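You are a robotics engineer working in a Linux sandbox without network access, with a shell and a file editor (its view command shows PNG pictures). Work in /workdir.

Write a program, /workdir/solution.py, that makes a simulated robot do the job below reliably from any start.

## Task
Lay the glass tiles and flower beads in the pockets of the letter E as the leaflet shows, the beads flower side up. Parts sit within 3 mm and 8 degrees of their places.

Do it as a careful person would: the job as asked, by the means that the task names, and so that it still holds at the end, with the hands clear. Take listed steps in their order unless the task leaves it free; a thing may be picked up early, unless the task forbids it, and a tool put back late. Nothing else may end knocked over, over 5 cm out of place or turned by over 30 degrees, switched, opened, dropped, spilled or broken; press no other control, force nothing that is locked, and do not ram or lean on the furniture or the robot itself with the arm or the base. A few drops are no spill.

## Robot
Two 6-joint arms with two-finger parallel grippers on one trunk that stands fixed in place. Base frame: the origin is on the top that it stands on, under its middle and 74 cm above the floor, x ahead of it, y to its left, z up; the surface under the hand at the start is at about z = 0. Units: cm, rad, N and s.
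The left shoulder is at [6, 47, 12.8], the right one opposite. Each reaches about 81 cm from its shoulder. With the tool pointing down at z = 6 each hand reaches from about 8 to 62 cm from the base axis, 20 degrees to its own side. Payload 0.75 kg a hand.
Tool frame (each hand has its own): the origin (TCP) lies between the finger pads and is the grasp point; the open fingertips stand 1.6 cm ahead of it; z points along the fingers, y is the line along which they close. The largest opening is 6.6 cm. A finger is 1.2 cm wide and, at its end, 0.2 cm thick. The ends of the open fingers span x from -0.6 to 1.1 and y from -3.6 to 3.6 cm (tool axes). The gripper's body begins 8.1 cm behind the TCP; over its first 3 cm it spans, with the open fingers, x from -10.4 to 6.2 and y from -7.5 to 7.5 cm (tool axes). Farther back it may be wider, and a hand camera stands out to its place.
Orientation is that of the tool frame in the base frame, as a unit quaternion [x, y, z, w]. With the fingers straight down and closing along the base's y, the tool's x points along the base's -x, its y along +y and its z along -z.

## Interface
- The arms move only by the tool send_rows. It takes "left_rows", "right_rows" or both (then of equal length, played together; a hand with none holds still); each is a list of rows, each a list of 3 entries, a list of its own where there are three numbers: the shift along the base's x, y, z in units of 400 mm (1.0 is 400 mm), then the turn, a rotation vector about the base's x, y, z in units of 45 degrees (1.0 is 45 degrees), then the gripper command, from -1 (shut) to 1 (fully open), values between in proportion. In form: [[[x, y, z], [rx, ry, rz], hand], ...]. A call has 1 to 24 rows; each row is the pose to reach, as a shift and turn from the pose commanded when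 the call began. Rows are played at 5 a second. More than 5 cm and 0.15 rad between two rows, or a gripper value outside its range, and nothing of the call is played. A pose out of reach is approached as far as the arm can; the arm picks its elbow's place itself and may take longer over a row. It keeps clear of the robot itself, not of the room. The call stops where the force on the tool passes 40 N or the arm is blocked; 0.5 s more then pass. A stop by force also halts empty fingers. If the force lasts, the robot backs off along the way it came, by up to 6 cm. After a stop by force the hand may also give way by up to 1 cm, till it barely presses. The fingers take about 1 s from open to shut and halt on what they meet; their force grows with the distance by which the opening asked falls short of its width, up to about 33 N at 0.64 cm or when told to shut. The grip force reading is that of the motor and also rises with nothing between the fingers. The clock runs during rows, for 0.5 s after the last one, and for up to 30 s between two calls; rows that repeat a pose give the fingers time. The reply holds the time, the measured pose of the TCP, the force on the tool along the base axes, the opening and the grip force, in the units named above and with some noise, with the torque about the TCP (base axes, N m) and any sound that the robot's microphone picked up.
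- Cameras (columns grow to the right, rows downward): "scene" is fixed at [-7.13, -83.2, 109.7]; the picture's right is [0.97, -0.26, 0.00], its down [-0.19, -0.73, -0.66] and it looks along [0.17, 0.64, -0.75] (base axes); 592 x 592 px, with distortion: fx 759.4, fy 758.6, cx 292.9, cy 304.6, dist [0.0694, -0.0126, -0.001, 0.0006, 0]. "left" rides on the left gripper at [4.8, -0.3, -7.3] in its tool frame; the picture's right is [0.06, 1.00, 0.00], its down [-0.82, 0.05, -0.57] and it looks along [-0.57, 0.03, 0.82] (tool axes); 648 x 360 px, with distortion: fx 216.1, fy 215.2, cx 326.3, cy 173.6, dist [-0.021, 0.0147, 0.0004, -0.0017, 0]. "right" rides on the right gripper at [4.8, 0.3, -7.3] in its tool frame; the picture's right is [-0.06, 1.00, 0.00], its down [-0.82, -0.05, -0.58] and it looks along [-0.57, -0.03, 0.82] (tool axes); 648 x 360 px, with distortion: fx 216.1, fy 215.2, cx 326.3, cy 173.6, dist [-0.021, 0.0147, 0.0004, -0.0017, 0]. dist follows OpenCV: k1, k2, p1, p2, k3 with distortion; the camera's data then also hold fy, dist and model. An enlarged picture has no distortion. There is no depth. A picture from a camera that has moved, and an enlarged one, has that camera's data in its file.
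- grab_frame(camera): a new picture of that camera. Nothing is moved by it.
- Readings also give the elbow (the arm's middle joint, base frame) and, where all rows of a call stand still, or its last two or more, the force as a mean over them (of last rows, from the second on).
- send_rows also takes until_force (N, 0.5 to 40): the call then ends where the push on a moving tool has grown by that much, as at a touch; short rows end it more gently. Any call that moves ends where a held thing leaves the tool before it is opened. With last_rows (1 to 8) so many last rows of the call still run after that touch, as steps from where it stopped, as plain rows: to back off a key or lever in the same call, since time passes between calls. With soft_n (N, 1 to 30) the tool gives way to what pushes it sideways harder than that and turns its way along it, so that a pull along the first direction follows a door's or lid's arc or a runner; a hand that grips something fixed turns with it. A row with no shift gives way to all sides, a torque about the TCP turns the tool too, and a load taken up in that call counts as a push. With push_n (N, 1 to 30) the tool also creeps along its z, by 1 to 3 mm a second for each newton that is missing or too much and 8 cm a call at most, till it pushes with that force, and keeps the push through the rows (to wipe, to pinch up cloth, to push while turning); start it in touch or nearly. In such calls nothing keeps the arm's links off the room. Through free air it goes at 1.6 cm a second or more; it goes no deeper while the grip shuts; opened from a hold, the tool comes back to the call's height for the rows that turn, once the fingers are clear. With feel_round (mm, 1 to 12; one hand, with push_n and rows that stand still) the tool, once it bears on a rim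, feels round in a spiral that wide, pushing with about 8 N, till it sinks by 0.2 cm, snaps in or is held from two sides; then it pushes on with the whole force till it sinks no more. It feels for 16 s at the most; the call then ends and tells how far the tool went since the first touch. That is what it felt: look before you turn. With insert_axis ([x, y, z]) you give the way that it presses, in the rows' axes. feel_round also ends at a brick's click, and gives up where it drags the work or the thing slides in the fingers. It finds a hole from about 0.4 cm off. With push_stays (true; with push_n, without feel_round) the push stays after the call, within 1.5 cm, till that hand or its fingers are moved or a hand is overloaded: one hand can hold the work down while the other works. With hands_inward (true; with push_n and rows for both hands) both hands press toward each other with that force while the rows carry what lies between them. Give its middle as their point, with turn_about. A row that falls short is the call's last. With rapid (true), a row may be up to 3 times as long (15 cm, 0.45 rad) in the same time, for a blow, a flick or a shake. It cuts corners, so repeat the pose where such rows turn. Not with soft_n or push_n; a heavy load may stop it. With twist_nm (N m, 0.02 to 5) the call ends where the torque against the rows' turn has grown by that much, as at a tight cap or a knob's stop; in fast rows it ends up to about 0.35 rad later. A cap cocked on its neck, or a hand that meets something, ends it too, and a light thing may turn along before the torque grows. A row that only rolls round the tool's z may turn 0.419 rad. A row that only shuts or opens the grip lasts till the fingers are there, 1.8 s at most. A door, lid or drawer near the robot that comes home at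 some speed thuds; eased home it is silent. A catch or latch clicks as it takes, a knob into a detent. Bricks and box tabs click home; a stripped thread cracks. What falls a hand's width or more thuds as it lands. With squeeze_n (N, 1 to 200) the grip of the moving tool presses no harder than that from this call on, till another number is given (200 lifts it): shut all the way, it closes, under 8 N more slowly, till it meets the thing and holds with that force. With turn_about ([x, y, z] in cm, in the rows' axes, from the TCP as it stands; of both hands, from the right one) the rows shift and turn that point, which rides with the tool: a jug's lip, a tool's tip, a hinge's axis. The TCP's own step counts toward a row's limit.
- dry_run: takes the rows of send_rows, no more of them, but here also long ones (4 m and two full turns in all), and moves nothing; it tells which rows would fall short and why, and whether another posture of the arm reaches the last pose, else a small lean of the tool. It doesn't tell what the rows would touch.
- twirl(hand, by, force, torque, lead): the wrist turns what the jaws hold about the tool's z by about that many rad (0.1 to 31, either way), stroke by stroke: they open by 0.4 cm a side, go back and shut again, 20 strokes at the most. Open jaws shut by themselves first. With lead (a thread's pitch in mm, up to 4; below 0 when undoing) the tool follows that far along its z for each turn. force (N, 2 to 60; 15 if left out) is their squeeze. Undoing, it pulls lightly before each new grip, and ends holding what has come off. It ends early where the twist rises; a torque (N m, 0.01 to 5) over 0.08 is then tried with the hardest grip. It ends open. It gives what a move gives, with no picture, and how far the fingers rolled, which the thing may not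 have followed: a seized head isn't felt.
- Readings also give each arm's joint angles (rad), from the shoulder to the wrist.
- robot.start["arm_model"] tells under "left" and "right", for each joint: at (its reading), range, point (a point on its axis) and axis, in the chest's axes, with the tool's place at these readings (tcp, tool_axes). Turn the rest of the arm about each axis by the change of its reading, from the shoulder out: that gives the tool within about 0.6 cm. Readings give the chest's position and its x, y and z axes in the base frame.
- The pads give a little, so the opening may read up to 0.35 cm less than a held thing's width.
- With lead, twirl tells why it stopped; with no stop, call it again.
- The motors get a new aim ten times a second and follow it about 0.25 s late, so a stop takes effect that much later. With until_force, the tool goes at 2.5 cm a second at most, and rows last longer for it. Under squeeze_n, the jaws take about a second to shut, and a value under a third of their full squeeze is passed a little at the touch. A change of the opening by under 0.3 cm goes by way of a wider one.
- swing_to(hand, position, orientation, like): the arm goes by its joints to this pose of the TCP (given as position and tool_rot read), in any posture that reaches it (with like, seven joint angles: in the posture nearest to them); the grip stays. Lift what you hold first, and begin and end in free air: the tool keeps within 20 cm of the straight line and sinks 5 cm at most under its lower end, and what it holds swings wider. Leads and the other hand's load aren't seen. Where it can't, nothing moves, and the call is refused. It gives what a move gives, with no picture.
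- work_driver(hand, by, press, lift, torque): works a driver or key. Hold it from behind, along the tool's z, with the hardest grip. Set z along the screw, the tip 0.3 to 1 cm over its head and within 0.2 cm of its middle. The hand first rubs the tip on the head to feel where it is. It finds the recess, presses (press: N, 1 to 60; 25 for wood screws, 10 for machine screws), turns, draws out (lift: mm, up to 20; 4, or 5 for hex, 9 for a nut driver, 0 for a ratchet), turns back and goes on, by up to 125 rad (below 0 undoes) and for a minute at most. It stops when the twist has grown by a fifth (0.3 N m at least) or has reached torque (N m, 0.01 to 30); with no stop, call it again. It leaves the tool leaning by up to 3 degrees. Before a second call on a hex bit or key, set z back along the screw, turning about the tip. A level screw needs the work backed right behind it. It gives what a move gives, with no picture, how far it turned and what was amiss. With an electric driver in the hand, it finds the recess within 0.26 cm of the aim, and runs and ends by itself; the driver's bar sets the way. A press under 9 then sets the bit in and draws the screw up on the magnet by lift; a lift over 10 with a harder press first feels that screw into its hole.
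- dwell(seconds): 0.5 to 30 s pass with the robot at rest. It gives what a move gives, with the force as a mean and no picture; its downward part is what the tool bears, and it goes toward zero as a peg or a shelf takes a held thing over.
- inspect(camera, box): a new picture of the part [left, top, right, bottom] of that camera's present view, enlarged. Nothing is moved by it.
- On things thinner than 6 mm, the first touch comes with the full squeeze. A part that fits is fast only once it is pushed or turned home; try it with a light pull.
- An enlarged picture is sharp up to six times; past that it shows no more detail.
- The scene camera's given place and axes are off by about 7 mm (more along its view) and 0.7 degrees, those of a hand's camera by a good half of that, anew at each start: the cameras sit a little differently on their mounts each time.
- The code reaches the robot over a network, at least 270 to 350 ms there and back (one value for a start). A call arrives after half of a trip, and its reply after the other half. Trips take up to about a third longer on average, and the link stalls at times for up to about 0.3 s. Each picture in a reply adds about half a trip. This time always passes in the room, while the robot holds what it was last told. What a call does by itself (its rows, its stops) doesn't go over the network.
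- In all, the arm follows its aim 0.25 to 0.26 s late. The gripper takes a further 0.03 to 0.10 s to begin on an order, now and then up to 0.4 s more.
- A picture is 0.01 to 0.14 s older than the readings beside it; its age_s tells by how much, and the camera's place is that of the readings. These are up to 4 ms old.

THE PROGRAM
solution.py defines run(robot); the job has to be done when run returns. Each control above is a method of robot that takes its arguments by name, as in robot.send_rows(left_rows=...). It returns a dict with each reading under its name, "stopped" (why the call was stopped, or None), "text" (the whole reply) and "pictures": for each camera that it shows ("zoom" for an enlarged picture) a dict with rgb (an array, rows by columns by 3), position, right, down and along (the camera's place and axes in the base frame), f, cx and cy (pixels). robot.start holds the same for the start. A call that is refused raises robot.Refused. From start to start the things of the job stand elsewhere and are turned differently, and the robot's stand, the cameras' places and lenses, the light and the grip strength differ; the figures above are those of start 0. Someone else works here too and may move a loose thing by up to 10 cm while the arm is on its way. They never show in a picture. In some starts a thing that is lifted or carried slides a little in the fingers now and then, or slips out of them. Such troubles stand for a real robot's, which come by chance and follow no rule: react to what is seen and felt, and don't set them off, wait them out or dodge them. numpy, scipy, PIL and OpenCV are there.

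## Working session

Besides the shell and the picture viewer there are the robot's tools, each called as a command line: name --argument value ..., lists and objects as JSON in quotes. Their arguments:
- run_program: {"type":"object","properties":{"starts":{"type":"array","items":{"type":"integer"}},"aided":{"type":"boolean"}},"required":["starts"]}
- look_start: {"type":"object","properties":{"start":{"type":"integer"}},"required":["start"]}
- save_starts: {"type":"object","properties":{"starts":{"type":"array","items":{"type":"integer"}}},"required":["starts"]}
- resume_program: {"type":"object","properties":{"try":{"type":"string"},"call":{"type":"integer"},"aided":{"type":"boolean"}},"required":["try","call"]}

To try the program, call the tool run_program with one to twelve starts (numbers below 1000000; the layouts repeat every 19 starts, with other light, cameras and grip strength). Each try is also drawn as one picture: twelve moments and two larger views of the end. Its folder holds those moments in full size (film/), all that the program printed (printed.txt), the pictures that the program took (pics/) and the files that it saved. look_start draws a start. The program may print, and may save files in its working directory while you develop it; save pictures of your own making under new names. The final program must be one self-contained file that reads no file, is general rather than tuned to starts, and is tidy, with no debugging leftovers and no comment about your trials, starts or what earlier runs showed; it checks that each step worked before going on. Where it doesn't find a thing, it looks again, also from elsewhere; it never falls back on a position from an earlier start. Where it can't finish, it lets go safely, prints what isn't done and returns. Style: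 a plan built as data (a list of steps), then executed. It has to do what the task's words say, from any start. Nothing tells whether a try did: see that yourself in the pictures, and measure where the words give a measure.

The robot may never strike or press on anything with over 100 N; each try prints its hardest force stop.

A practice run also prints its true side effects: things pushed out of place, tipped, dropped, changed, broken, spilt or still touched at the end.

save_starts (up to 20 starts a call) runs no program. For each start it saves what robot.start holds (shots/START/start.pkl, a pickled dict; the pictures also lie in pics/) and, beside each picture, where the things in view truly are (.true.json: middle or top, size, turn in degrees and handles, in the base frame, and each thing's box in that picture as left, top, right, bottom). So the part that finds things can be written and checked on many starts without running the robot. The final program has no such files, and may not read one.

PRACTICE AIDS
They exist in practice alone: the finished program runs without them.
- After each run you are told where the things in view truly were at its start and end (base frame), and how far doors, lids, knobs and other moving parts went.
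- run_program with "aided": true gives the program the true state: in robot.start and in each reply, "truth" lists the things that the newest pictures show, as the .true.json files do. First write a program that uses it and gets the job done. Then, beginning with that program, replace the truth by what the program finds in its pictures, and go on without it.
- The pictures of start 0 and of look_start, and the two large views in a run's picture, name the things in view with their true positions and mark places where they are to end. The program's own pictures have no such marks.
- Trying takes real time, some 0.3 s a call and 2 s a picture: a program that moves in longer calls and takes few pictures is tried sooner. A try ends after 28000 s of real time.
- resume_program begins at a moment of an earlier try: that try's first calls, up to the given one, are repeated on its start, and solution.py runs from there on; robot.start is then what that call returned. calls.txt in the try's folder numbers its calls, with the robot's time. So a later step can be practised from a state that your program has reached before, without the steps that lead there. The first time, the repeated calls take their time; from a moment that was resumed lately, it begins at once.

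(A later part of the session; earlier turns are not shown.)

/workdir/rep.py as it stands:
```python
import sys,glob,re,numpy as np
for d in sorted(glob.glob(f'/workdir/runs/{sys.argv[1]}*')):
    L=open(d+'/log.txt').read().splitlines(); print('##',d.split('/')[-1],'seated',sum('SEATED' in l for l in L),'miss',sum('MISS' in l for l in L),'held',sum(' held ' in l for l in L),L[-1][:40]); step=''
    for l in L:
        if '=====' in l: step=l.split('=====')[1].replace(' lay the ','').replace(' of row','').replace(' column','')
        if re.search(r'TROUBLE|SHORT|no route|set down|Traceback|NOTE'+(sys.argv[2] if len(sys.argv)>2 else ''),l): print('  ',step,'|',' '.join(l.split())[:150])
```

View /workdir/pics/v1.png

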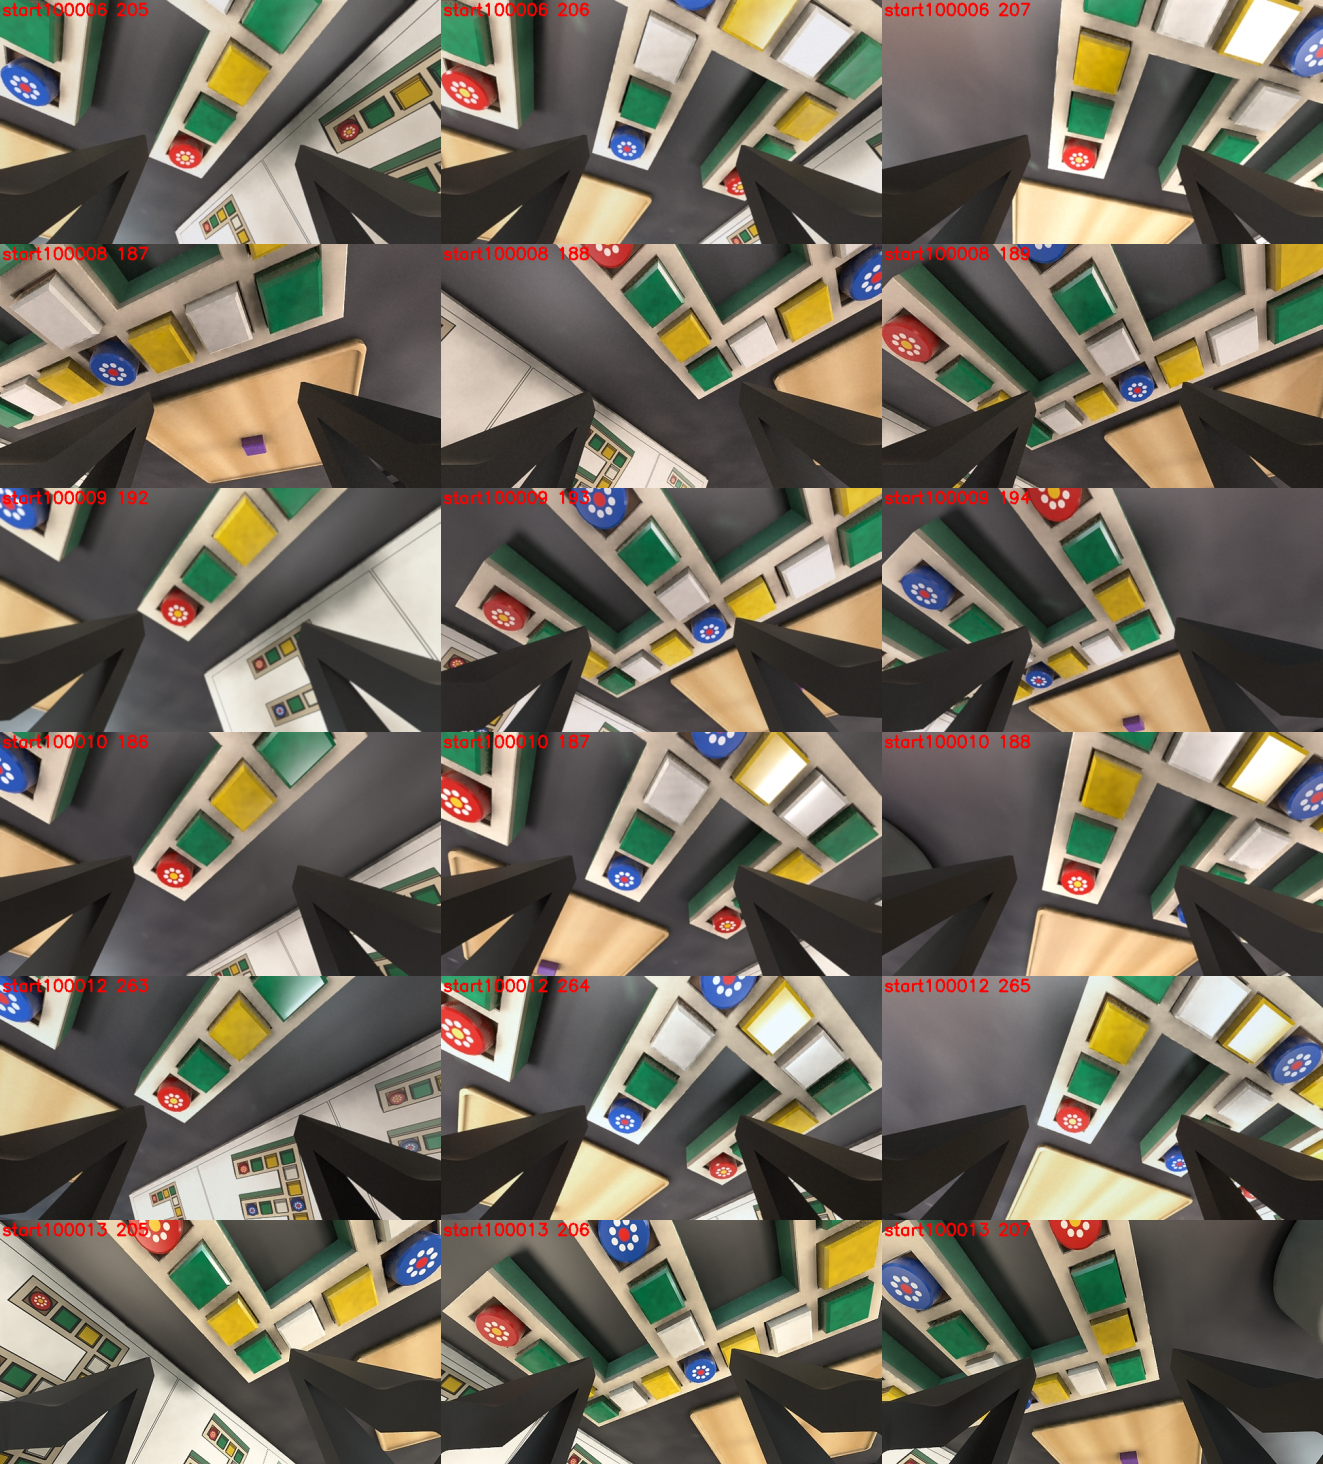

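View /workdir/pics/v.png

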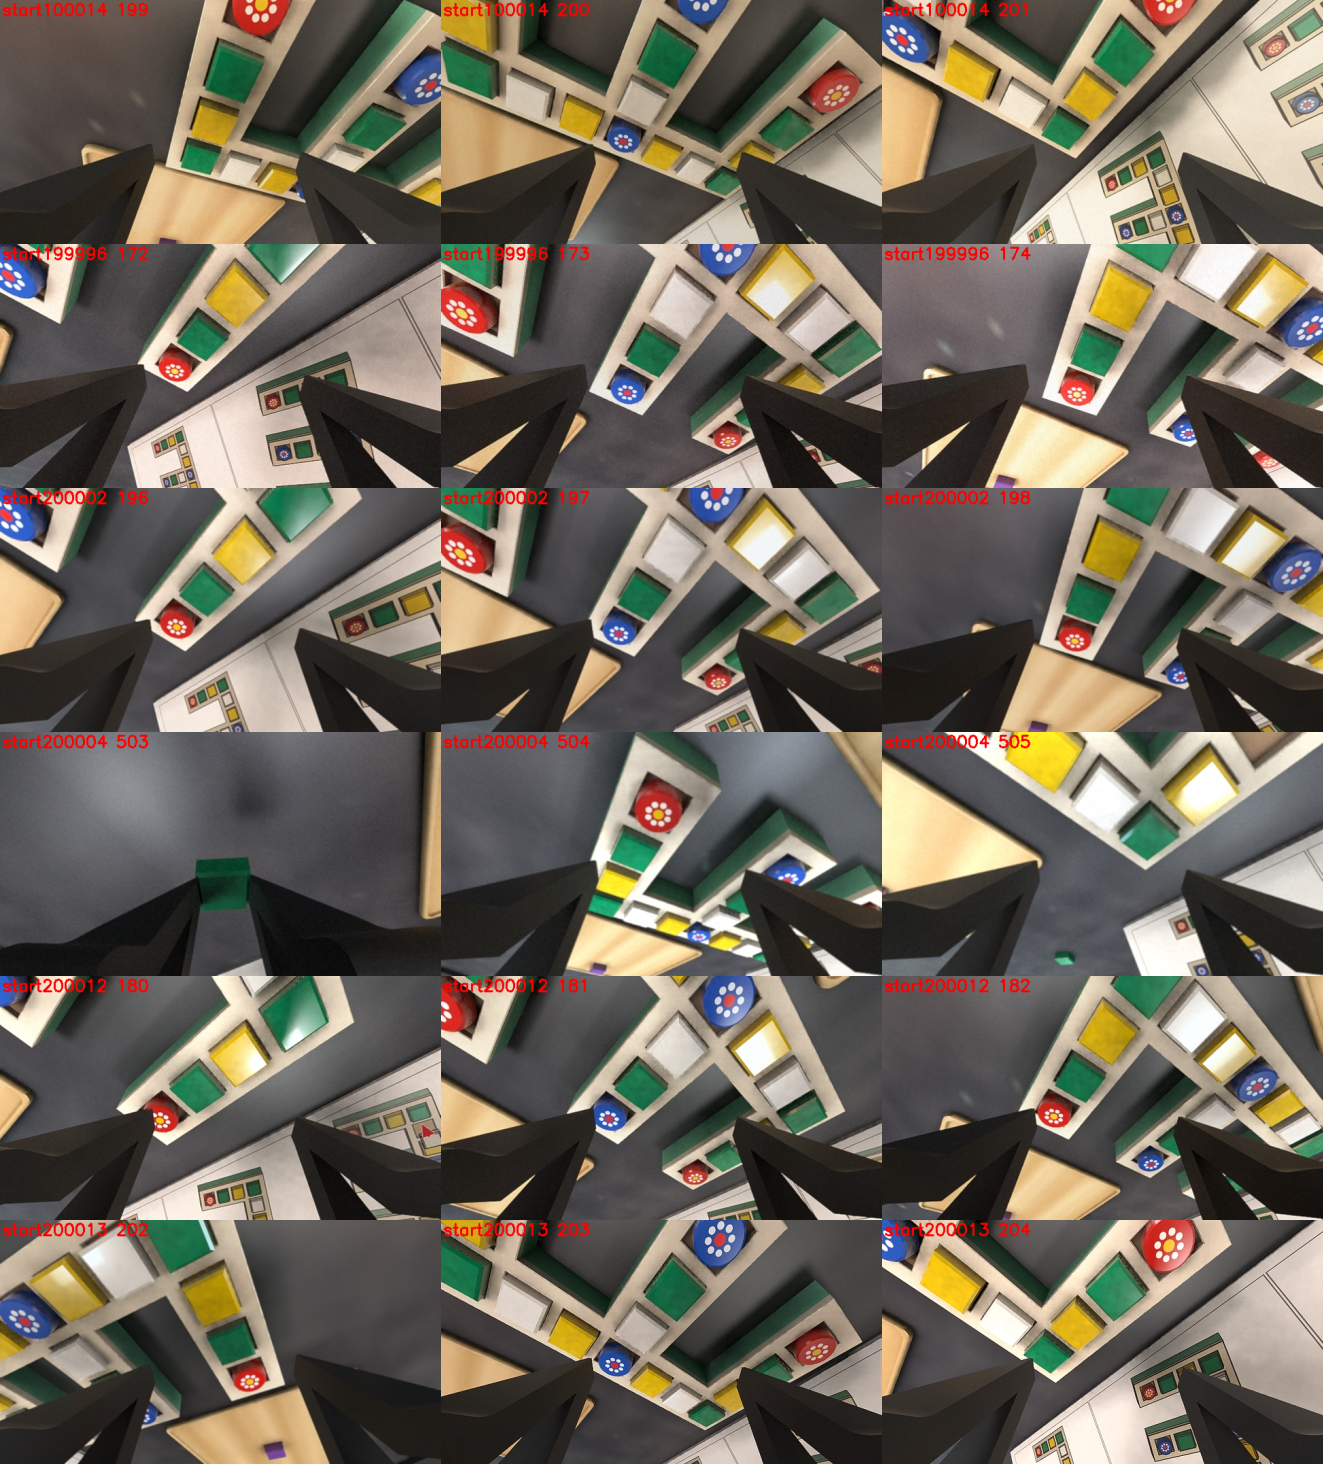

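```bash
cd /workdir && for r in 100006 200012; do echo "## $r"; grep -B16 -A14 -m1 "SHORT" runs/038_start$r/log.txt | grep -v "outlined\|  part " | cut -c1-230; done
```

```text
## 100006
 300.3 p70    went right [34.01  1.67  2.98  1.2   0.  ] 17 [ 0.01 -0.98 -6.05]
 300.3 p70 pick right yellow [  2.51 -13.14  -0.04] [34.01  1.67  0.58  1.2   0.  ] 0.22 3.70  
 302.4 p71    step [ 0.71 -0.63  0.33] turn 
 303.8 p71    step [ 0.36  0.02 -0.26]  
 303.8 p72   grip miss [-0.92  0.13  0.51]
 305.7 p72    gripmove 0.00 34.10 [-0.21 -0.23 -0.19]
 305.7 p72   shut 2.10 [-0.9   0.   -6.72  0.    0.08 -0.  ]
 307.4 p72    step [ 0.51 -0.08  1.53]  
 307.4 p73   held 2.10 0.96 0.87 [-0.24 -0.06  0.07  0.18 -0.08 -0.13]
 307.4 p73   grip height [-1.15 -0.06 -6.64  0.18  0.   -0.13]
 314.6 p73 SHORT [ 3.08  2.42 -1.42 -0.04  0.02  0.  ] stopped in row 1 (right hand): the held thing left the tool; the commanded pose is now the measured one clock: 314.6
left_position: [30.36, 47.48, 25.79]
left_tool_rot: [-0.021, 0.999, -0.006, -0.028]
left_ft_force: [0.4, 1.1, 1.4]
left_ft_torque: [-0.01, 0.08, 0.0]
left_grip_width: 3.7
left_grasp_force: 0.0
left_joint angles: [-0.03, -0.34, 0.0, 1.824, 0.012, 1.716, 0.014]
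left_elbow: [1.59, 46.9, 43
 314.6 p73 TROUBLE stopped in row 1 (right hand): the held thing left the tool; the commanded pose is now the measured one 
 318.9 p73    went right [51.47  0.98 10.    0.01  0.  ] 7 [  1.36  -0.27 -11.  ]
 318.9 p74   letter 245 0.97 [ 2.78 -0.71  0.55  0.08 -0.14  0.18]
 323.9 p74    went right [25.  0. 24.  0.  0.] 14 [-4.89 -0.15 -8.21]
 328.5 p74    went left [50.69 -0.92  6.5   1.18  0.26] 15 [ 2.7  -4.    0.69]
 335.9 p75    went left [51.34 -0.95  6.5  -1.18  0.26] 22 [ 0.77 -0.77 -5.51]
## 200012
 325.7 p88    went left [38.07 -0.27  3.21  0.19  0.  ] 4 [-1.06  0.51 -6.42]
 325.7 p88 pick left yellow [42.65 36.68  0.19] [38.07 -0.27  0.81  0.19  0.  ] 0.01 3.70  
 327.7 p89    step [0.29 0.16 0.86] turn 
 328.9 p89    step [ 0.33 -0.51  0.01]  
 328.9 p90   grip miss [-0.08  0.68 -0.14]
 330.6 p90    gripmove 0.00 38.00 [ 0.93 -0.22 -0.11]
 330.6 p90   shut 2.07 [ 0.21  0.   -6.06  0.   -0.05 -0.  ]
 332.1 p90    step [-1.8  -0.66  1.56]  
 332.1 p91   held 2.07 0.84 0.77 [-0.17  0.1  -0.   -0.11 -0.18 -0.04]
 332.1 p91   grip height [ 0.04  0.1  -6.06 -0.11 -0.24 -0.04]
 337.4 p91 SHORT [-0.07  0.39 -0.65  0.02 -0.01 -0.  ] stopped in row 16 (left hand): the held thing left the tool; the commanded pose is now the measured one clock: 337.4
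left_position: [35.5, 15.33, 7.12]
left_tool_rot: [0.683, 0.73, -0.031, -0.007]
left_ft_force: [0.2, 0.9, -0.9]
left_ft_torque: [-0.09, -0.07, -0.02]
left_grip_width: 0.0
left_grasp_force: 25.2
left_joint angles: [0.792, 0.353, 0.0, 1.625, 0.065, 1.178, -0.737]
left_elbow: [17.22, 35.6,
 337.4 p91 TROUBLE stopped in row 16 (left hand): the held thing left the tool; the commanded pose is now the measured one 
 341.7 p91    went left [44.06 -0.8  10.   -0.01  0.  ] 8 [ 0.38 -0.5   5.73]
 341.7 p92   letter 296 1.00 [-0.09  0.08 -0.17 -0.05  0.01 -0.09]
 345.4 p92    went left [42.82 -0.79  6.5   1.18  0.26] 9 [ 0.26  1.66 -3.03]
 350.8 p93    went left [43.61 -0.83  6.5  -1.18  0.26] 18 [ 0.73 -0.78 -1.68]
 350.8 p94 NOTE examine yellow [35.4 15.8  2.5] 0.71 [35.04 15.89  2.64] [0.25 0.44] True
```

run_program --starts '[200004,300001,300020,300039,300003,300005,300007,300009,300011,300013,300015,300017]'

```text
start 200004: the program ran to its end; ended at 761 s after 605 calls; force stops 0; side effects: none; picture: runs/039_start200004/film.png
truly, at the start (base frame, cm): pocketed ee letter middle [34.0, 11.2, 1.3], turned 96.0 degrees; glass tile middle [25.5, 24.6, 1.0], turned -178.0 degrees; glass tile middle [47.4, 24.7, 0.6], turned -11.0 degrees; glass tile middle [28.1, 37.4, 1.0], turned -13.0 degrees; flower bead middle [37.0, 24.4, 1.0], turned 137.0 degrees; glass tile middle [40.0, 46.2, 0.6], turned -179.0 degrees; glass tile middle [47.1, 41.4, 0.6], turned -3.0 degrees; flower bead middle [34.2, 35.2, 1.0], turned -150.0 degrees; glass tile middle [31.1, 48.3, 0.6], turned -101.0 degrees; glass tile middle [34.6, -21.4, 0.6], turned -68.0 degrees; flower bead middle [45.8, -18.8, 0.6], turned 93.0 degrees; glass tile middle [46.6,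 0.4, 0.6], turned -44.0 degrees; glass tile middle [32.6, 0.8, 0.6], turned -87.0 degrees; glass tile middle [57.1, -12.9, 0.6], turned -108.0 degrees; glass tile middle [40.3, -13.4, 1.0], turned 167.0 degrees; plywood tray middle [33.0, -10.0, 0.4], turned -90.0 degrees
truly, at the end (base frame, cm): pocketed ee letter middle [34.6, 11.2, 1.3], turned 95.0 degrees; glass tile middle [25.6, 11.8, 2.7], turned -175.0 degrees; glass tile middle [38.1, 7.0, 2.7], turned 6.0 degrees; glass tile middle [26.1, 5.9, 2.7], turned -84.0 degrees; flower bead middle [43.1, 16.6, 2.7], turned 94.0 degrees; glass tile middle [41.0, 7.2, 2.7], turned -175.0 degrees; glass tile middle [43.7, 10.6, 2.7], turned 5.0 degrees; flower bead middle [34.2, 15.6, 2.7], turned 140.0 degrees; glass tile middle [29.1, 6.1, 2.7], turned -84.0 degrees; glass tile middle [44.0, 7.6, 2.7], turned -85.0 degrees; flower bead middle [35.0, 6.7, 2.7], turned 50.0 degrees; glass tile middle [25.8, 8.8, 2.7], turned 6.0 degrees; glass tile middle [34.7, 9.7, 2.7], turned -86.0 degrees; glass tile middle [43.4, 13.5, 2.7], turned -85.0 degrees; glass tile middle [32.1, 6.4, 2.7], turned 95.0 degrees; glass tile middle [34.4, 12.7, 2.7], turned -175.0 degrees

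start 300001: the program ran to its end; ended at 641 s after 534 calls; force stops 0; side effects: none; picture: runs/039_start300001/film.png
truly, at the start (base frame, cm): pocketed ee letter middle [34.0, 11.2, 1.3], turned 96.0 degrees; glass tile middle [25.5, 24.6, 1.0], turned -178.0 degrees; glass tile middle [47.4, 24.7, 0.6], turned -11.0 degrees; glass tile middle [28.1, 37.4, 1.0], turned -13.0 degrees; flower bead middle [37.0, 24.4, 1.0], turned 137.0 degrees; glass tile middle [40.0, 46.2, 0.6], turned -179.0 degrees; glass tile middle [47.1, 41.4, 0.6], turned -3.0 degrees; flower bead middle [34.2, 35.2, 1.0], turned -150.0 degrees; glass tile middle [31.1, 48.3, 0.6], turned -101.0 degrees; glass tile middle [34.6, -21.4, 0.6], turned -68.0 degrees; flower bead middle [45.8, -18.8, 0.6], turned 93.0 degrees; glass tile middle [46.6, 0.4, 0.6], turned -44.0 degrees; glass tile middle [32.6, 0.8, 0.6], turned -87.0 degrees; glass tile middle [57.1, -12.9, 0.6], turned -108.0 degrees; glass tile middle [17.3, 13.9, 0.6], turned 143.0 degrees; glass tile middle [40.3, -13.4, 1.0], turned 167.0 degrees
truly, at the end (base frame, cm): pocketed ee letter middle [34.4, 11.8, 1.3], turned 95.0 degrees; glass tile middle [43.7, 8.1, 2.7], turned -175.0 degrees; glass tile middle [43.5, 11.1, 2.7], turned 6.0 degrees; glass tile middle [43.2, 14.1, 2.7], turned -85.0 degrees; flower bead middle [25.1, 15.5, 2.7], turned 95.0 degrees; glass tile middle [34.5, 10.4, 2.7], turned 95.0 degrees; glass tile middle [37.7, 7.6, 2.7], turned 5.0 degrees; flower bead middle [34.1, 16.2, 2.7], turned 140.0 degrees; glass tile middle [28.9, 6.8, 2.7], turned -84.0 degrees; glass tile middle [25.8, 6.4, 2.7], turned -85.0 degrees; flower bead middle [34.8, 7.2,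 2.7], turned 50.0 degrees; glass tile middle [25.6, 9.4, 2.7], turned 5.0 degrees; glass tile middle [40.8, 7.8, 2.7], turned 5.0 degrees; glass tile middle [25.3, 12.5, 2.7], turned -84.0 degrees; glass tile middle [31.8, 7.1, 2.7], turned 95.0 degrees; glass tile middle [34.3, 13.2, 2.7], turned -175.0 degrees

start 300020: the program ran to its end; ended at 823 s after 637 calls; force stops 0; side effects: none; picture: runs/039_start300020/film.png
truly, at the start (base frame, cm): pocketed ee letter middle [34.0, 11.2, 1.3], turned 96.0 degrees; glass tile middle [25.5, 24.6, 1.0], turned -178.0 degrees; glass tile middle [47.4, 24.7, 0.6], turned -11.0 degrees; glass tile middle [28.1, 37.4, 1.0], turned -13.0 degrees; flower bead middle [37.0, 24.4, 1.0], turned 137.0 degrees; glass tile middle [40.0, 46.2, 0.6], turned -179.0 degrees; glass tile middle [47.1, 41.4, 0.6], turned -3.0 degrees; flower bead middle [34.2, 35.2, 1.0], turned -150.0 degrees; glass tile middle [31.1, 48.3, 0.6], turned -101.0 degrees; glass tile middle [34.6, -21.4, 0.6], turned -68.0 degrees; flower bead middle [45.8, -18.8, 0.6], turned 93.0 degrees; glass tile middle [46.6, 0.4, 0.6], turned -44.0 degrees; glass tile middle [32.6, 0.8, 0.6], turned -87.0 degrees; glass tile middle [57.1, -12.9, 0.6], turned -108.0 degrees; glass tile middle [17.3, 13.9, 0.6], turned 143.0 degrees; glass tile middle [40.3, -13.4, 1.0], turned 167.0 degrees
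truly, at the end (base frame, cm): pocketed ee letter middle [35.0, 11.1, 1.3], turned 96.0 degrees; glass tile middle [34.8, 12.6, 2.7], turned -174.0 degrees; glass tile middle [26.2, 8.8, 2.7], turned 6.0 degrees; glass tile middle [44.4, 7.5, 2.7], turned -84.0 degrees; flower bead middle [43.5, 16.5, 2.7], turned 95.0 degrees; glass tile middle [41.5, 7.3, 2.7], turned -174.0 degrees; glass tile middle [32.5, 6.4, 2.7], turned 6.0 degrees; flower bead middle [34.6, 15.7, 2.7], turned 141.0 degrees; glass tile middle [29.5, 6.0, 2.7], turned -84.0 degrees; glass tile middle [26.5, 5.8, 2.7], turned -85.0 degrees; flower bead middle [35.4, 6.5, 2.7], turned 51.0 degrees; glass tile middle [44.1, 10.5, 2.7], turned -85.0 degrees; glass tile middle [35.2, 9.6, 2.7], turned -85.0 degrees; glass tile middle [43.8, 13.5, 2.7], turned -85.0 degrees; glass tile middle [38.4, 7.0, 2.7], turned 95.0 degrees; glass tile middle [25.9, 11.7, 2.7], turned -174.0 degrees

start 300039: the program ran to its end; ended at 855 s after 636 calls; force stops 0; side effects: none; picture: runs/039_start300039/film.png
truly, at the start (base frame, cm): pocketed ee letter middle [34.0, 11.2, 1.3], turned 96.0 degrees; glass tile middle [25.5, 24.6, 1.0], turned -178.0 degrees; glass tile middle [47.4, 24.7, 0.6], turned -11.0 degrees; glass tile middle [28.1, 37.4, 1.0], turned -13.0 degrees; flower bead middle [37.0, 24.4, 1.0], turned 137.0 degrees; glass tile middle [40.0, 46.2, 0.6], turned -179.0 degrees; glass tile middle [47.1, 41.4, 0.6], turned -3.0 degrees; flower bead middle [34.2, 35.2, 1.0], turned -150.0 degrees; glass tile middle [31.1, 48.3, 0.6], turned -101.0 degrees; glass tile middle [34.6, -21.4, 0.6], turned -68.0 degrees; flower bead middle [45.8, -18.8, 0.6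], turned 93.0 degrees; glass tile middle [46.6, 0.4, 0.6], turned -44.0 degrees; glass tile middle [32.6, 0.8, 0.6], turned -87.0 degrees; glass tile middle [57.1, -12.9, 0.6], turned -108.0 degrees; glass tile middle [17.3, 13.9, 0.6], turned 143.0 degrees; glass tile middle [40.3, -13.4, 1.0], turned 167.0 degrees
truly, at the end (base frame, cm): pocketed ee letter middle [34.0, 11.3, 1.3], turned 97.0 degrees; glass tile middle [33.8, 12.8, 2.7], turned -173.0 degrees; glass tile middle [37.6, 7.1, 2.7], turned 7.0 degrees; glass tile middle [43.5, 7.8, 2.7], turned -83.0 degrees; flower bead middle [24.6, 14.8, 2.7], turned 51.0 degrees; glass tile middle [34.2, 9.8, 2.7], turned 97.0 degrees; glass tile middle [43.1, 10.9, 2.7], turned 7.0 degrees; flower bead middle [33.5, 15.9, 2.7], turned 141.0 degrees; glass tile middle [28.6, 6.1, 2.7], turned -83.0 degrees; glass tile middle [25.6, 5.7, 2.7], turned -83.0 degrees; flower bead middle [34.5, 6.9, 2.7], turned 96.0 degrees; glass tile middle [25.2, 8.7, 2.7], turned 7.0 degrees; glass tile middle [40.4, 7.6, 2.7], turned 7.0 degrees; glass tile middle [31.5, 6.6, 2.7], turned 96.0 degrees; glass tile middle [25.0, 11.7, 2.7], turned -173.0 degrees; flower bead middle [42.4, 16.9, 2.7], turned -84.0 degrees

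start 300003: the program ran to its end; ended at 755 s after 566 calls; force stops 0; side effects: none; picture: runs/039_start300003/film.png
truly, at the start (base frame, cm): pocketed ee letter middle [35.7, 0.7, 1.3], turned -87.0 degrees; glass tile middle [11.0, 5.2, 0.6], turned 80.0 degrees; glass tile middle [16.0, 27.9, 0.6], turned 100.0 degrees; glass tile middle [27.8, 19.0, 1.0], turned 73.0 degrees; flower bead middle [30.8, 14.1, 1.0], turned 144.0 degrees; glass tile middle [44.4, 20.2, 0.6], turned -23.0 degrees; glass tile middle [13.7, 15.7, 0.6], turned 84.0 degrees; flower bead middle [36.0, 34.6, 0.6], turned 7.0 degrees; glass tile middle [46.1, 34.0, 0.6], turned -145.0 degrees; glass tile middle [40.9, -18.8, 1.0], turned 174.0 degrees; flower bead middle [21.1, -7.2, 0.6], turned 165.0 degrees; glass tile middle [25.0, -32.9, 0.6], turned 52.0 degrees; glass tile middle [10.8, -14.6, 0.6], turned 65.0 degrees; glass tile middle [28.3, -16.2, 1.0], turned 133.0 degrees; glass tile middle [50.9, -17.6, 0.6], turned -1.0 degrees; glass tile middle [19.8, -19.8, 0.6], turned 77.0 degrees
truly, at the end (base frame, cm): pocketed ee letter middle [35.9, 0.4, 1.3], turned -88.0 degrees; glass tile middle [44.8, 5.2, 2.7], turned 92.0 degrees; glass tile middle [38.9, 5.0, 2.7], turned 92.0 degrees; glass tile middle [26.8, 4.7, 2.7], turned 1.0 degrees; flower bead middle [27.1, -4.3, 2.7], turned 91.0 degrees; glass tile middle [41.8, 5.0, 2.7], turned 2.0 degrees; glass tile middle [44.8, 2.2, 2.7], turned 91.0 degrees; flower bead middle [35.8, 4.8, 2.7], turned 47.0 degrees; glass tile middle [29.7, 4.7, 2.7], turned 2.0 degrees; glass tile middle [45.0, -0.9, 2.7], turned -88.0 degrees; flower bead middle [36.0, -4.1, 2.7], turned -178.0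 degrees; glass tile middle [32.8, 4.8, 2.7], turned 92.0 degrees; glass tile middle [36.0, 1.9, 2.7], turned 92.0 degrees; glass tile middle [27.0, -1.4, 2.7], turned -178.0 degrees; glass tile middle [26.9, 1.7, 2.7], turned 1.0 degrees; glass tile middle [35.9, -1.2, 2.7], turned 92.0 degrees

start 300005: the program ran to its end; ended at 678 s after 509 calls; force stops 0; side effects: none; picture: runs/039_start300005/film.png
truly, at the start (base frame, cm): pocketed ee letter middle [30.0, -10.0, 1.3], turned -90.0 degrees; glass tile middle [25.3, 17.4, 1.0], turned 90.0 degrees; glass tile middle [42.9, -0.1, 0.6], turned 164.0 degrees; glass tile middle [11.7, 20.4, 0.6], turned -136.0 degrees; flower bead middle [11.2, -2.3, 0.6], turned -160.0 degrees; glass tile middle [11.4, -8.5, 0.6], turned -179.0 degrees; glass tile middle [44.1, 24.5, 0.6], turned -37.0 degrees; flower bead middle [32.0, 3.0, 1.0], turned -141.0 degrees; glass tile middle [43.0, 5.5, 0.6], turned 52.0 degrees; glass tile middle [13.2, -15.9, 0.6], turned -173.0 degrees; flower bead middle [34.5, -26.2, 1.0], turned -171.0 degrees; glass tile middle [27.6, -43.9, 0.6], turned 162.0 degrees; glass tile middle [44.3, -17.8, 0.6], turned -100.0 degrees; glass tile middle [13.3, -27.0, 0.6], turned 36.0 degrees; glass tile middle [8.2, -35.9, 0.6], turned 150.0 degrees; glass tile middle [24.8, -19.2, 0.6], turned 2.0 degrees
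truly, at the end (base frame, cm): pocketed ee letter middle [30.6, -10.2, 1.3], turned -89.0 degrees; glass tile middle [21.6, -11.9, 2.7], turned 91.0 degrees; glass tile middle [33.4, -5.6, 2.7], turned -178.0 degrees; glass tile middle [21.5, -5.9, 2.7], turned -179.0 degrees; flower bead middle [39.6, -14.6, 2.7], turned -133.0 degrees; glass tile middle [30.6, -8.7, 2.7], turned -178.0 degrees; glass tile middle [27.4, -5.7, 2.7], turned -89.0 degrees; flower bead middle [30.6, -14.8, 2.7], turned -89.0 degrees; glass tile middle [24.5, -5.9, 2.7], turned 92.0 degrees; glass tile middle [39.6, -11.5, 2.7], turned -178.0 degrees; flower bead middle [30.4, -5.8, 2.7], turned 136.0 degrees; glass tile middle [39.6, -8.5, 2.7], turned -88.0 degrees; glass tile middle [36.4, -5.6, 2.7], turned 91.0 degrees; glass tile middle [39.4, -5.6, 2.7], turned 92.0 degrees; glass tile middle [21.6, -8.9, 2.7], turned -179.0 degrees; glass tile middle [30.6, -11.8, 2.7], turned 2.0 degrees

start 300007: the program ran to its end; ended at 751 s after 572 calls; force stops 0; side effects: none; picture: runs/039_start300007/film.png
truly, at the start (base frame, cm): pocketed ee letter middle [24.1, -0.9, 1.3], turned -87.0 degrees; glass tile middle [21.2, 40.0, 0.6], turned 65.0 degrees; glass tile middle [2.3, 11.9, 0.6], turned 89.0 degrees; glass tile middle [32.4, 33.6, 0.6], turned -17.0 degrees; flower bead middle [3.8, 19.8, 0.6], turned 24.0 degrees; glass tile middle [34.0, 22.4, 0.6], turned -126.0 degrees; glass tile middle [19.5, 27.0, 1.0], turned 16.0 degrees; flower bead middle [7.9, 33.1, 0.6], turned 40.0 degrees; glass tile middle [6.4, 7.9, 0.6], turned -165.0 degrees; glass tile middle [4.4, -23.7, 0.6], turned 74.0 degrees; flower bead middle [-4.8, -7.2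, 0.6], turned -117.0 degrees; glass tile middle [28.9, -15.1, 0.6], turned -73.0 degrees; glass tile middle [20.7, -34.6, 0.6], turned -130.0 degrees; glass tile middle [12.0, 13.1, 1.0], turned 144.0 degrees; glass tile middle [13.1, -26.6, 1.0], turned 87.0 degrees; glass tile middle [33.2, -21.9, 0.6], turned -9.0 degrees
truly, at the end (base frame, cm): pocketed ee letter middle [24.1, -0.9, 1.3], turned -87.0 degrees; glass tile middle [32.8, 4.1, 2.7], turned 3.0 degrees; glass tile middle [26.8, 3.8, 2.7], turned -177.0 degrees; glass tile middle [15.2, -3.0, 2.7], turned 3.0 degrees; flower bead middle [15.3, -5.9, 2.7], turned 48.0 degrees; glass tile middle [29.9, 3.9, 2.7], turned 3.0 degrees; glass tile middle [33.0, 1.2, 2.7], turned 3.0 degrees; flower bead middle [23.8, 3.6, 2.7], turned 137.0 degrees; glass tile middle [17.9, 3.3, 2.7], turned -176.0 degrees; glass tile middle [14.8, 3.1, 2.7], turned 93.0 degrees; flower bead middle [24.4, -5.3, 2.7], turned 138.0 degrees; glass tile middle [15.0, 0.1, 2.7], turned 3.0 degrees; glass tile middle [23.9, 0.6, 2.7], turned -87.0 degrees; glass tile middle [24.1, -2.3, 2.7], turned -177.0 degrees; glass tile middle [20.8, 3.5, 2.7], turned 94.0 degrees; glass tile middle [33.1, -1.9, 2.7], turned 3.0 degrees

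start 300009: the program ran to its end; ended at 786 s after 640 calls; force stops 0; side effects: none; picture: runs/039_start300009/film.png
truly, at the start (base frame, cm): pocketed ee letter middle [38.2, 11.2, 1.3], turned -90.0 degrees; glass tile middle [51.1, 31.4, 0.6], turned -147.0 degrees; glass tile middle [35.4, 49.2, 0.6], turned 130.0 degrees; glass tile middle [39.3, -4.5, 1.0], turned 64.0 degrees; flower bead middle [26.4, 27.4, 1.0], turned 66.0 degrees; glass tile middle [18.6, 40.2, 0.6], turned 106.0 degrees; glass tile middle [42.7, 36.5, 1.0], turned -5.0 degrees; flower bead middle [18.6, 29.9, 0.6], turned -31.0 degrees; glass tile middle [52.0, 1.1, 0.6], turned 113.0 degrees; glass tile middle [17.7, -6.1, 0.6], turned -151.0 degrees; flower bead middle [12.4, -9.9, 0.6], turned -7.0 degrees; glass tile middle [12.3, 12.5, 0.6], turned -21.0 degrees; glass tile middle [28.1, -5.3, 1.0], turned 60.0 degrees; glass tile middle [25.5, -25.3, 0.6], turned 22.0 degrees; glass tile middle [33.7, -3.1, 1.0], turned -83.0 degrees; glass tile middle [35.1, -23.5, 0.6], turned -56.0 degrees
truly, at the end (base frame, cm): pocketed ee letter middle [32.8, 11.8, 1.3], turned -91.0 degrees; glass tile middle [41.7, 10.1, 2.7], turned 89.0 degrees; glass tile middle [41.7, 13.2, 2.7], turned -1.0 degrees; glass tile middle [41.9, 16.1, 2.7], turned 89.0 degrees; flower bead middle [41.7, 7.2, 2.7], turned -1.0 degrees; glass tile middle [26.9, 16.4, 2.7], turned 89.0 degrees; glass tile middle [35.9, 16.2, 2.7], turned -91.0 degrees; flower bead middle [32.9, 16.4, 2.7], turned 44.0 degrees; glass tile middle [32.9, 13.2, 2.7], turned 179.0 degrees; glass tile middle [23.8, 16.5, 2.7], turned 179.0 degrees; flower bead middle [32.7, 7.3, 2.7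], turned -2.0 degrees; glass tile middle [23.8, 13.5, 2.7], turned -1.0 degrees; glass tile middle [38.9, 16.2, 2.7], turned 89.0 degrees; glass tile middle [23.8, 10.4, 2.7], turned 89.0 degrees; glass tile middle [29.8, 16.4, 2.7], turned -91.0 degrees; glass tile middle [32.7, 10.2, 2.7], turned -1.0 degrees

start 300011: the program ran to its end; ended at 694 s after 548 calls; force stops 0; side effects: none; picture: runs/039_start300011/film.png
truly, at the start (base frame, cm): pocketed ee letter middle [30.4, -3.8, 1.3], turned -86.0 degrees; glass tile middle [30.0, 19.0, 1.0], turned -179.0 degrees; glass tile middle [43.5, 15.8, 0.6], turned -171.0 degrees; glass tile middle [42.7, 21.0, 0.6], turned 161.0 degrees; flower bead middle [5.6, 17.0, 0.6], turned 39.0 degrees; glass tile middle [8.0, 6.5, 0.6], turned 102.0 degrees; glass tile middle [49.6, 25.5, 0.6], turned 119.0 degrees; flower bead middle [18.5, 29.9, 0.6], turned -85.0 degrees; glass tile middle [43.4, 6.6, 0.6], turned 129.0 degrees; glass tile middle [46.3, -28.0, 0.6], turned 85.0 degrees; flower bead middle [12.2, -21.6, 0.6], turned 153.0 degrees; glass tile middle [13.2, 3.6, 0.6], turned 52.0 degrees; glass tile middle [45.5, -20.5, 0.6], turned 158.0 degrees; glass tile middle [25.7, 8.5, 1.0], turned 2.0 degrees; glass tile middle [14.6, -7.1, 0.6], turned 78.0 degrees; glass tile middle [20.4, -19.4, 1.0], turned -169.0 degrees
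truly, at the end (base frame, cm): pocketed ee letter middle [31.3, -3.7, 1.3], turned -85.0 degrees; glass tile middle [39.8, 1.6, 2.7], turned -175.0 degrees; glass tile middle [27.9, 0.6, 2.7], turned -175.0 degrees; glass tile middle [22.4, -5.9, 2.7], turned -175.0 degrees; flower bead middle [22.7, -8.9, 2.7], turned 50.0 degrees; glass tile middle [24.9, 0.3, 2.7], turned 95.0 degrees; glass tile middle [40.1, -1.4, 2.7], turned 95.0 degrees; flower bead middle [30.8, 0.8, 2.7], turned -40.0 degrees; glass tile middle [36.9, 1.3, 2.7], turned -85.0 degrees; glass tile middle [31.4, -5.1, 2.7], turned 95.0 degrees; flower bead middle [31.6, -8.2, 2.7], turned -172.0 degrees; glass tile middle [22.1, -3.1, 2.7], turned 95.0 degrees; glass tile middle [31.1, -2.2, 2.7], turned 95.0 degrees; glass tile middle [21.9, 0.1, 2.7], turned 5.0 degrees; glass tile middle [33.8, 1.1, 2.7], turned 95.0 degrees; glass tile middle [40.3, -4.5, 2.7], turned -175.0 degrees

start 300013: the program ran to its end; ended at 687 s after 556 calls; force stops 0; side effects: none; picture: runs/039_start300013/film.png
truly, at the start (base frame, cm): pocketed ee letter middle [37.6, 8.7, 1.3], turned 91.0 degrees; glass tile middle [32.4, 46.9, 0.6], turned 52.0 degrees; glass tile middle [50.2, 29.2, 0.6], turned 23.0 degrees; glass tile middle [12.7, 34.9, 0.6], turned -74.0 degrees; flower bead middle [7.4, 25.9, 0.6], turned -66.0 degrees; glass tile middle [12.5, 15.7, 0.6], turned 109.0 degrees; glass tile middle [49.0, 19.9, 0.6], turned -161.0 degrees; glass tile middle [9.8, -11.2, 0.6], turned 103.0 degrees; flower bead middle [22.3, -24.3, 0.6], turned -74.0 degrees; glass tile middle [13.2, 5.2, 0.6], turned -30.0 degrees; glass tile middle [8.1, -0.5, 0.6], turned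 -65.0 degrees; glass tile middle [32.9, -10.0, 1.0], turned 115.0 degrees; glass tile middle [21.7, 8.7, 0.6], turned 129.0 degrees; glass tile middle [54.2, -10.3, 0.6], turned 85.0 degrees; flower bead middle [31.0, -25.9, 0.6], turned 20.0 degrees; plywood tray middle [33.0, -10.0, 0.4], turned -90.0 degrees
truly, at the end (base frame, cm): pocketed ee letter middle [38.5, 8.7, 1.3], turned 91.0 degrees; glass tile middle [38.5, 10.2, 2.7], turned 1.0 degrees; glass tile middle [47.6, 7.3, 2.7], turned -89.0 degrees; glass tile middle [47.6, 4.4, 2.7], turned -179.0 degrees; flower bead middle [47.3, 13.3, 2.7], turned -97.0 degrees; glass tile middle [44.5, 4.3, 2.7], turned 1.0 degrees; glass tile middle [29.5, 7.1, 2.7], turned 91.0 degrees; flower bead middle [38.5, 13.1, 2.7], turned 91.0 degrees; glass tile middle [38.5, 7.2, 2.7], turned -178.0 degrees; glass tile middle [47.4, 10.4, 2.7], turned -179.0 degrees; flower bead middle [38.6, 4.2, 2.7], turned -134.0 degrees; glass tile middle [41.6, 4.3, 2.7], turned -89.0 degrees; glass tile middle [32.5, 4.2, 2.7], turned -90.0 degrees; glass tile middle [29.5, 4.0, 2.7], turned 91.0 degrees; glass tile middle [35.7, 4.2, 2.7], turned 91.0 degrees; glass tile middle [29.4, 10.1, 2.7], turned 90.0 degrees

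start 300015: the program ran to its end; ended at 717 s after 538 calls; force stops 0; side effects: none; picture: runs/039_start300015/film.png
truly, at the start (base frame, cm): pocketed ee letter middle [26.8, -0.2, 1.3], turned -88.0 degrees; glass tile middle [36.9, 11.9, 0.6], turned 97.0 degrees; glass tile middle [7.5, 30.1, 0.6], turned 149.0 degrees; flower bead middle [21.5, 36.7, 0.6], turned -137.0 degrees; glass tile middle [28.2, 21.3, 1.0], turned -29.0 degrees; glass tile middle [11.6, -1.3, 0.6], turned -151.0 degrees; flower bead middle [23.4, 16.1, 1.0], turned 79.0 degrees; glass tile middle [31.6, 35.4, 0.6], turned 172.0 degrees; glass tile middle [5.3, -28.4, 0.6], turned 33.0 degrees; flower bead middle [38.0, -22.7, 0.6], turned -123.0 degrees; glass tile middle [24.3, -34.7, 0.6], turned 160.0 degrees; glass tile middle [34.9, -13.2, 0.6], turned 44.0 degrees; glass tile middle [6.0, -23.6, 0.6], turned 144.0 degrees; glass tile middle [24.5, -15.8, 1.0], turned 152.0 degrees; glass tile middle [7.2, -33.2, 0.6], turned 69.0 degrees; flower bead middle [36.1, 21.9, 0.6], turned 152.0 degrees
truly, at the end (base frame, cm): pocketed ee letter middle [26.9, -1.1, 1.3], turned -87.0 degrees; glass tile middle [17.7, 2.8, 2.7], turned -87.0 degrees; glass tile middle [29.5, 3.6, 2.7], turned -177.0 degrees; glass tile middle [17.9, -3.2, 2.7], turned 93.0 degrees; flower bead middle [18.1, -6.1, 2.7], turned -177.0 degrees; glass tile middle [26.8, 0.3, 2.7], turned -87.0 degrees; glass tile middle [35.7, 1.0, 2.7], turned -177.0 degrees; flower bead middle [26.5, 3.4, 2.7], turned 138.0 degrees; glass tile middle [32.5, 3.7, 2.7], turned -177.0 degrees; glass tile middle [26.9, -2.6, 2.7], turned 3.0 degrees; flower bead middle [27.0, -5.7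, 2.7], turned -132.0 degrees; glass tile middle [23.7, 3.2, 2.7], turned -177.0 degrees; glass tile middle [20.6, 3.0, 2.7], turned -87.0 degrees; glass tile middle [35.9, -2.2, 2.7], turned -176.0 degrees; glass tile middle [17.8, -0.2, 2.7], turned -177.0 degrees; glass tile middle [35.6, 3.9, 2.7], turned -177.0 degrees

start 300017: the program ran to its end; ended at 715 s after 537 calls; force stops 0; side effects: none; picture: runs/039_start300017/film.png
truly, at the start (base frame, cm): pocketed ee letter middle [36.6, 6.4, 1.3], turned -91.0 degrees; glass tile middle [40.1, 18.0, 1.0], turned 159.0 degrees; glass tile middle [48.5, 20.3, 0.6], turned -47.0 degrees; glass tile middle [49.6, 25.2, 0.6], turned -50.0 degrees; flower bead middle [19.3, 32.1, 0.6], turned -28.0 degrees; glass tile middle [15.5, 19.4, 0.6], turned 67.0 degrees; glass tile middle [21.2, 9.2, 0.6], turned 25.0 degrees; flower bead middle [36.3, 39.4, 0.6], turned -53.0 degrees; glass tile middle [38.9, 29.3, 1.0], turned -106.0 degrees; glass tile middle [21.8, -19.8, 0.6], turned -25.0 degrees; flower bead middle [19.8, 2.0, 0.6], turned 146.0 degrees; glass tile middle [43.7, -3.4, 0.6], turned -84.0 degrees; glass tile middle [28.4, -29.1, 0.6], turned 97.0 degrees; glass tile middle [10.2, -10.3, 0.6], turned -45.0 degrees; glass tile middle [22.6, -29.2, 0.6], turned -24.0 degrees; glass tile middle [26.7, -8.1, 1.0], turned -111.0 degrees
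truly, at the end (base frame, cm): pocketed ee letter middle [36.8, 6.5, 1.3], turned -90.0 degrees; glass tile middle [36.8, 5.1, 2.7], turned 90.0 degrees; glass tile middle [45.9, 8.0, 2.7], turned 1.0 degrees; glass tile middle [27.9, 11.0, 2.7], turned 0.0 degrees; flower bead middle [45.8, 2.1, 2.7], turned 0.0 degrees; glass tile middle [42.7, 11.1, 2.7], turned -180.0 degrees; glass tile middle [39.8, 11.0, 2.7], turned 0.0 degrees; flower bead middle [36.8, 2.1, 2.7], turned -135.0 degrees; glass tile middle [30.8, 10.9, 2.7], turned -90.0 degrees; glass tile middle [27.8, 4.9, 2.7], turned 90.0 degrees; flower bead middle [36.7, 11.0, 2.7], turned -135.0 degrees; glass tile middle [27.8, 7.9, 2.7], turned 0.0 degrees; glass tile middle [36.8, 8.1, 2.7], turned -180.0 degrees; glass tile middle [45.8, 5.1, 2.7], turned 0.0 degrees; glass tile middle [33.8, 11.0, 2.7], turned 1.0 degrees; glass tile middle [45.8, 11.0, 2.7], turned 0.0 degrees
```

```bash
cd /workdir && ls && python3 rep.py 039 | grep -v "no route\|NOTE search\|unconfirmed" | cut -c1-170 | head -150
```

```text
a1.py
a2.py
a3.py
a4.py
a5.py
build.py
dev
dev_011
dev_014
dev_019
dev_020
dev_023
dev_026
dev_031
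drift.py
m1.py
mont.py
pics
push.py
rep.py
runs
shots
solution.py
start0
swings.py
## 039_start200004 seated 35 miss 73 held 21  760.9 p202 cpu 55.04
   green tile 7, 1 | 206.2 p52 NOTE ground
   green tile 7, 1 | 206.2 p52 set down [10. 6. 0.] [53.1 1.5 0.56 0.2 -0. ] 0.00
   green tile 7, 3 | 315.3 p77 NOTE ground
   green tile 7, 3 | 315.3 p77 set down [10. 9. 0.] [56.21 1.5 0.78 0.19 0.37] 0.00
## 039_start300001 seated 34 miss 86 held 20  640.6 p191 cpu 44.05
## 039_start300003 seated 35 miss 96 held 16  754.8 p199 cpu 46.36
   yellow tile 5, 1 | 353.5 p89 TROUBLE the part is not where it was
## 039_start300005 seated 32 miss 76 held 16  678.3 p177 cpu 44.19
   yellow tile 7, 2 | 357.1 p91 pick right yellow [ 7.61 -35.91 -0.04] [11.79 1.41 0.71 -0.36 -0.56] 5.12 3.70 NOTE offset
   blue bead 4, 4 | 433.7 p115 NOTE second descent
## 039_start300007 seated 40 miss 79 held 19  750.5 p194 cpu 54.91
   red bead 1, 4 | 524.3 p132 NOTE poor hold
   red bead 1, 4 | 524.3 p132 set down [22. 33. 0.] [21.23 -0.72 0.55 -0.02 0.19] 0.00
## 039_start300009 seated 32 miss 95 held 21  785.5 p219 cpu 53.49
    match the two hands | 48.3 p9 TROUBLE the letter had been moved
   white tile 2, 1 | 591.5 p171 TROUBLE something is in the way of the fingers
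   white tile 2, 1 | 609.6 p175 NOTE second descent
   white tile 2, 1 | 619.6 p177 NOTE second descent
   white tile 2, 1 | 619.6 p177 TROUBLE the fingers do not get round the part
   white tile 2, 1 | 646.9 p182 set down [13. 18. 0.] [65.33 1.46 0.94 0.11 0.55] 0.00
## 039_start300011 seated 32 miss 87 held 16  693.9 p189 cpu 45.35
## 039_start300013 seated 36 miss 94 held 19  687.2 p199 cpu 45.28
## 039_start300015 seated 37 miss 80 held 16  717.2 p186 cpu 48.05
   green tile 1, 1 | 86.7 p13 TROUBLE the part is not where it was
## 039_start300017 seated 32 miss 77 held 17  715.0 p183 cpu 49.12
   yellow tile 1, 2 | 263.1 p61 TROUBLE the part is not where it was
## 039_start300020 seated 37 miss 75 held 21  822.6 p218 cpu 57.29
   green tile 7, 3 | 270.8 p66 set down [10. 12. 0.] [59.19 1.5 0.74 0.18 0.38] 0.00
   yellow tile 1, 2 | 342.7 p82 TROUBLE the part is not where it was
## 039_start300039 seated 35 miss 85 held 19  854.5 p219 cpu 59.81
   green tile 1, 3 | 136.9 p26 TROUBLE the part is not where it was
   green tile 7, 3 | 262.4 p61 set down [10. 9. 0.] [56.15 1.5 0.64 0.2 0.21] 0.00
```

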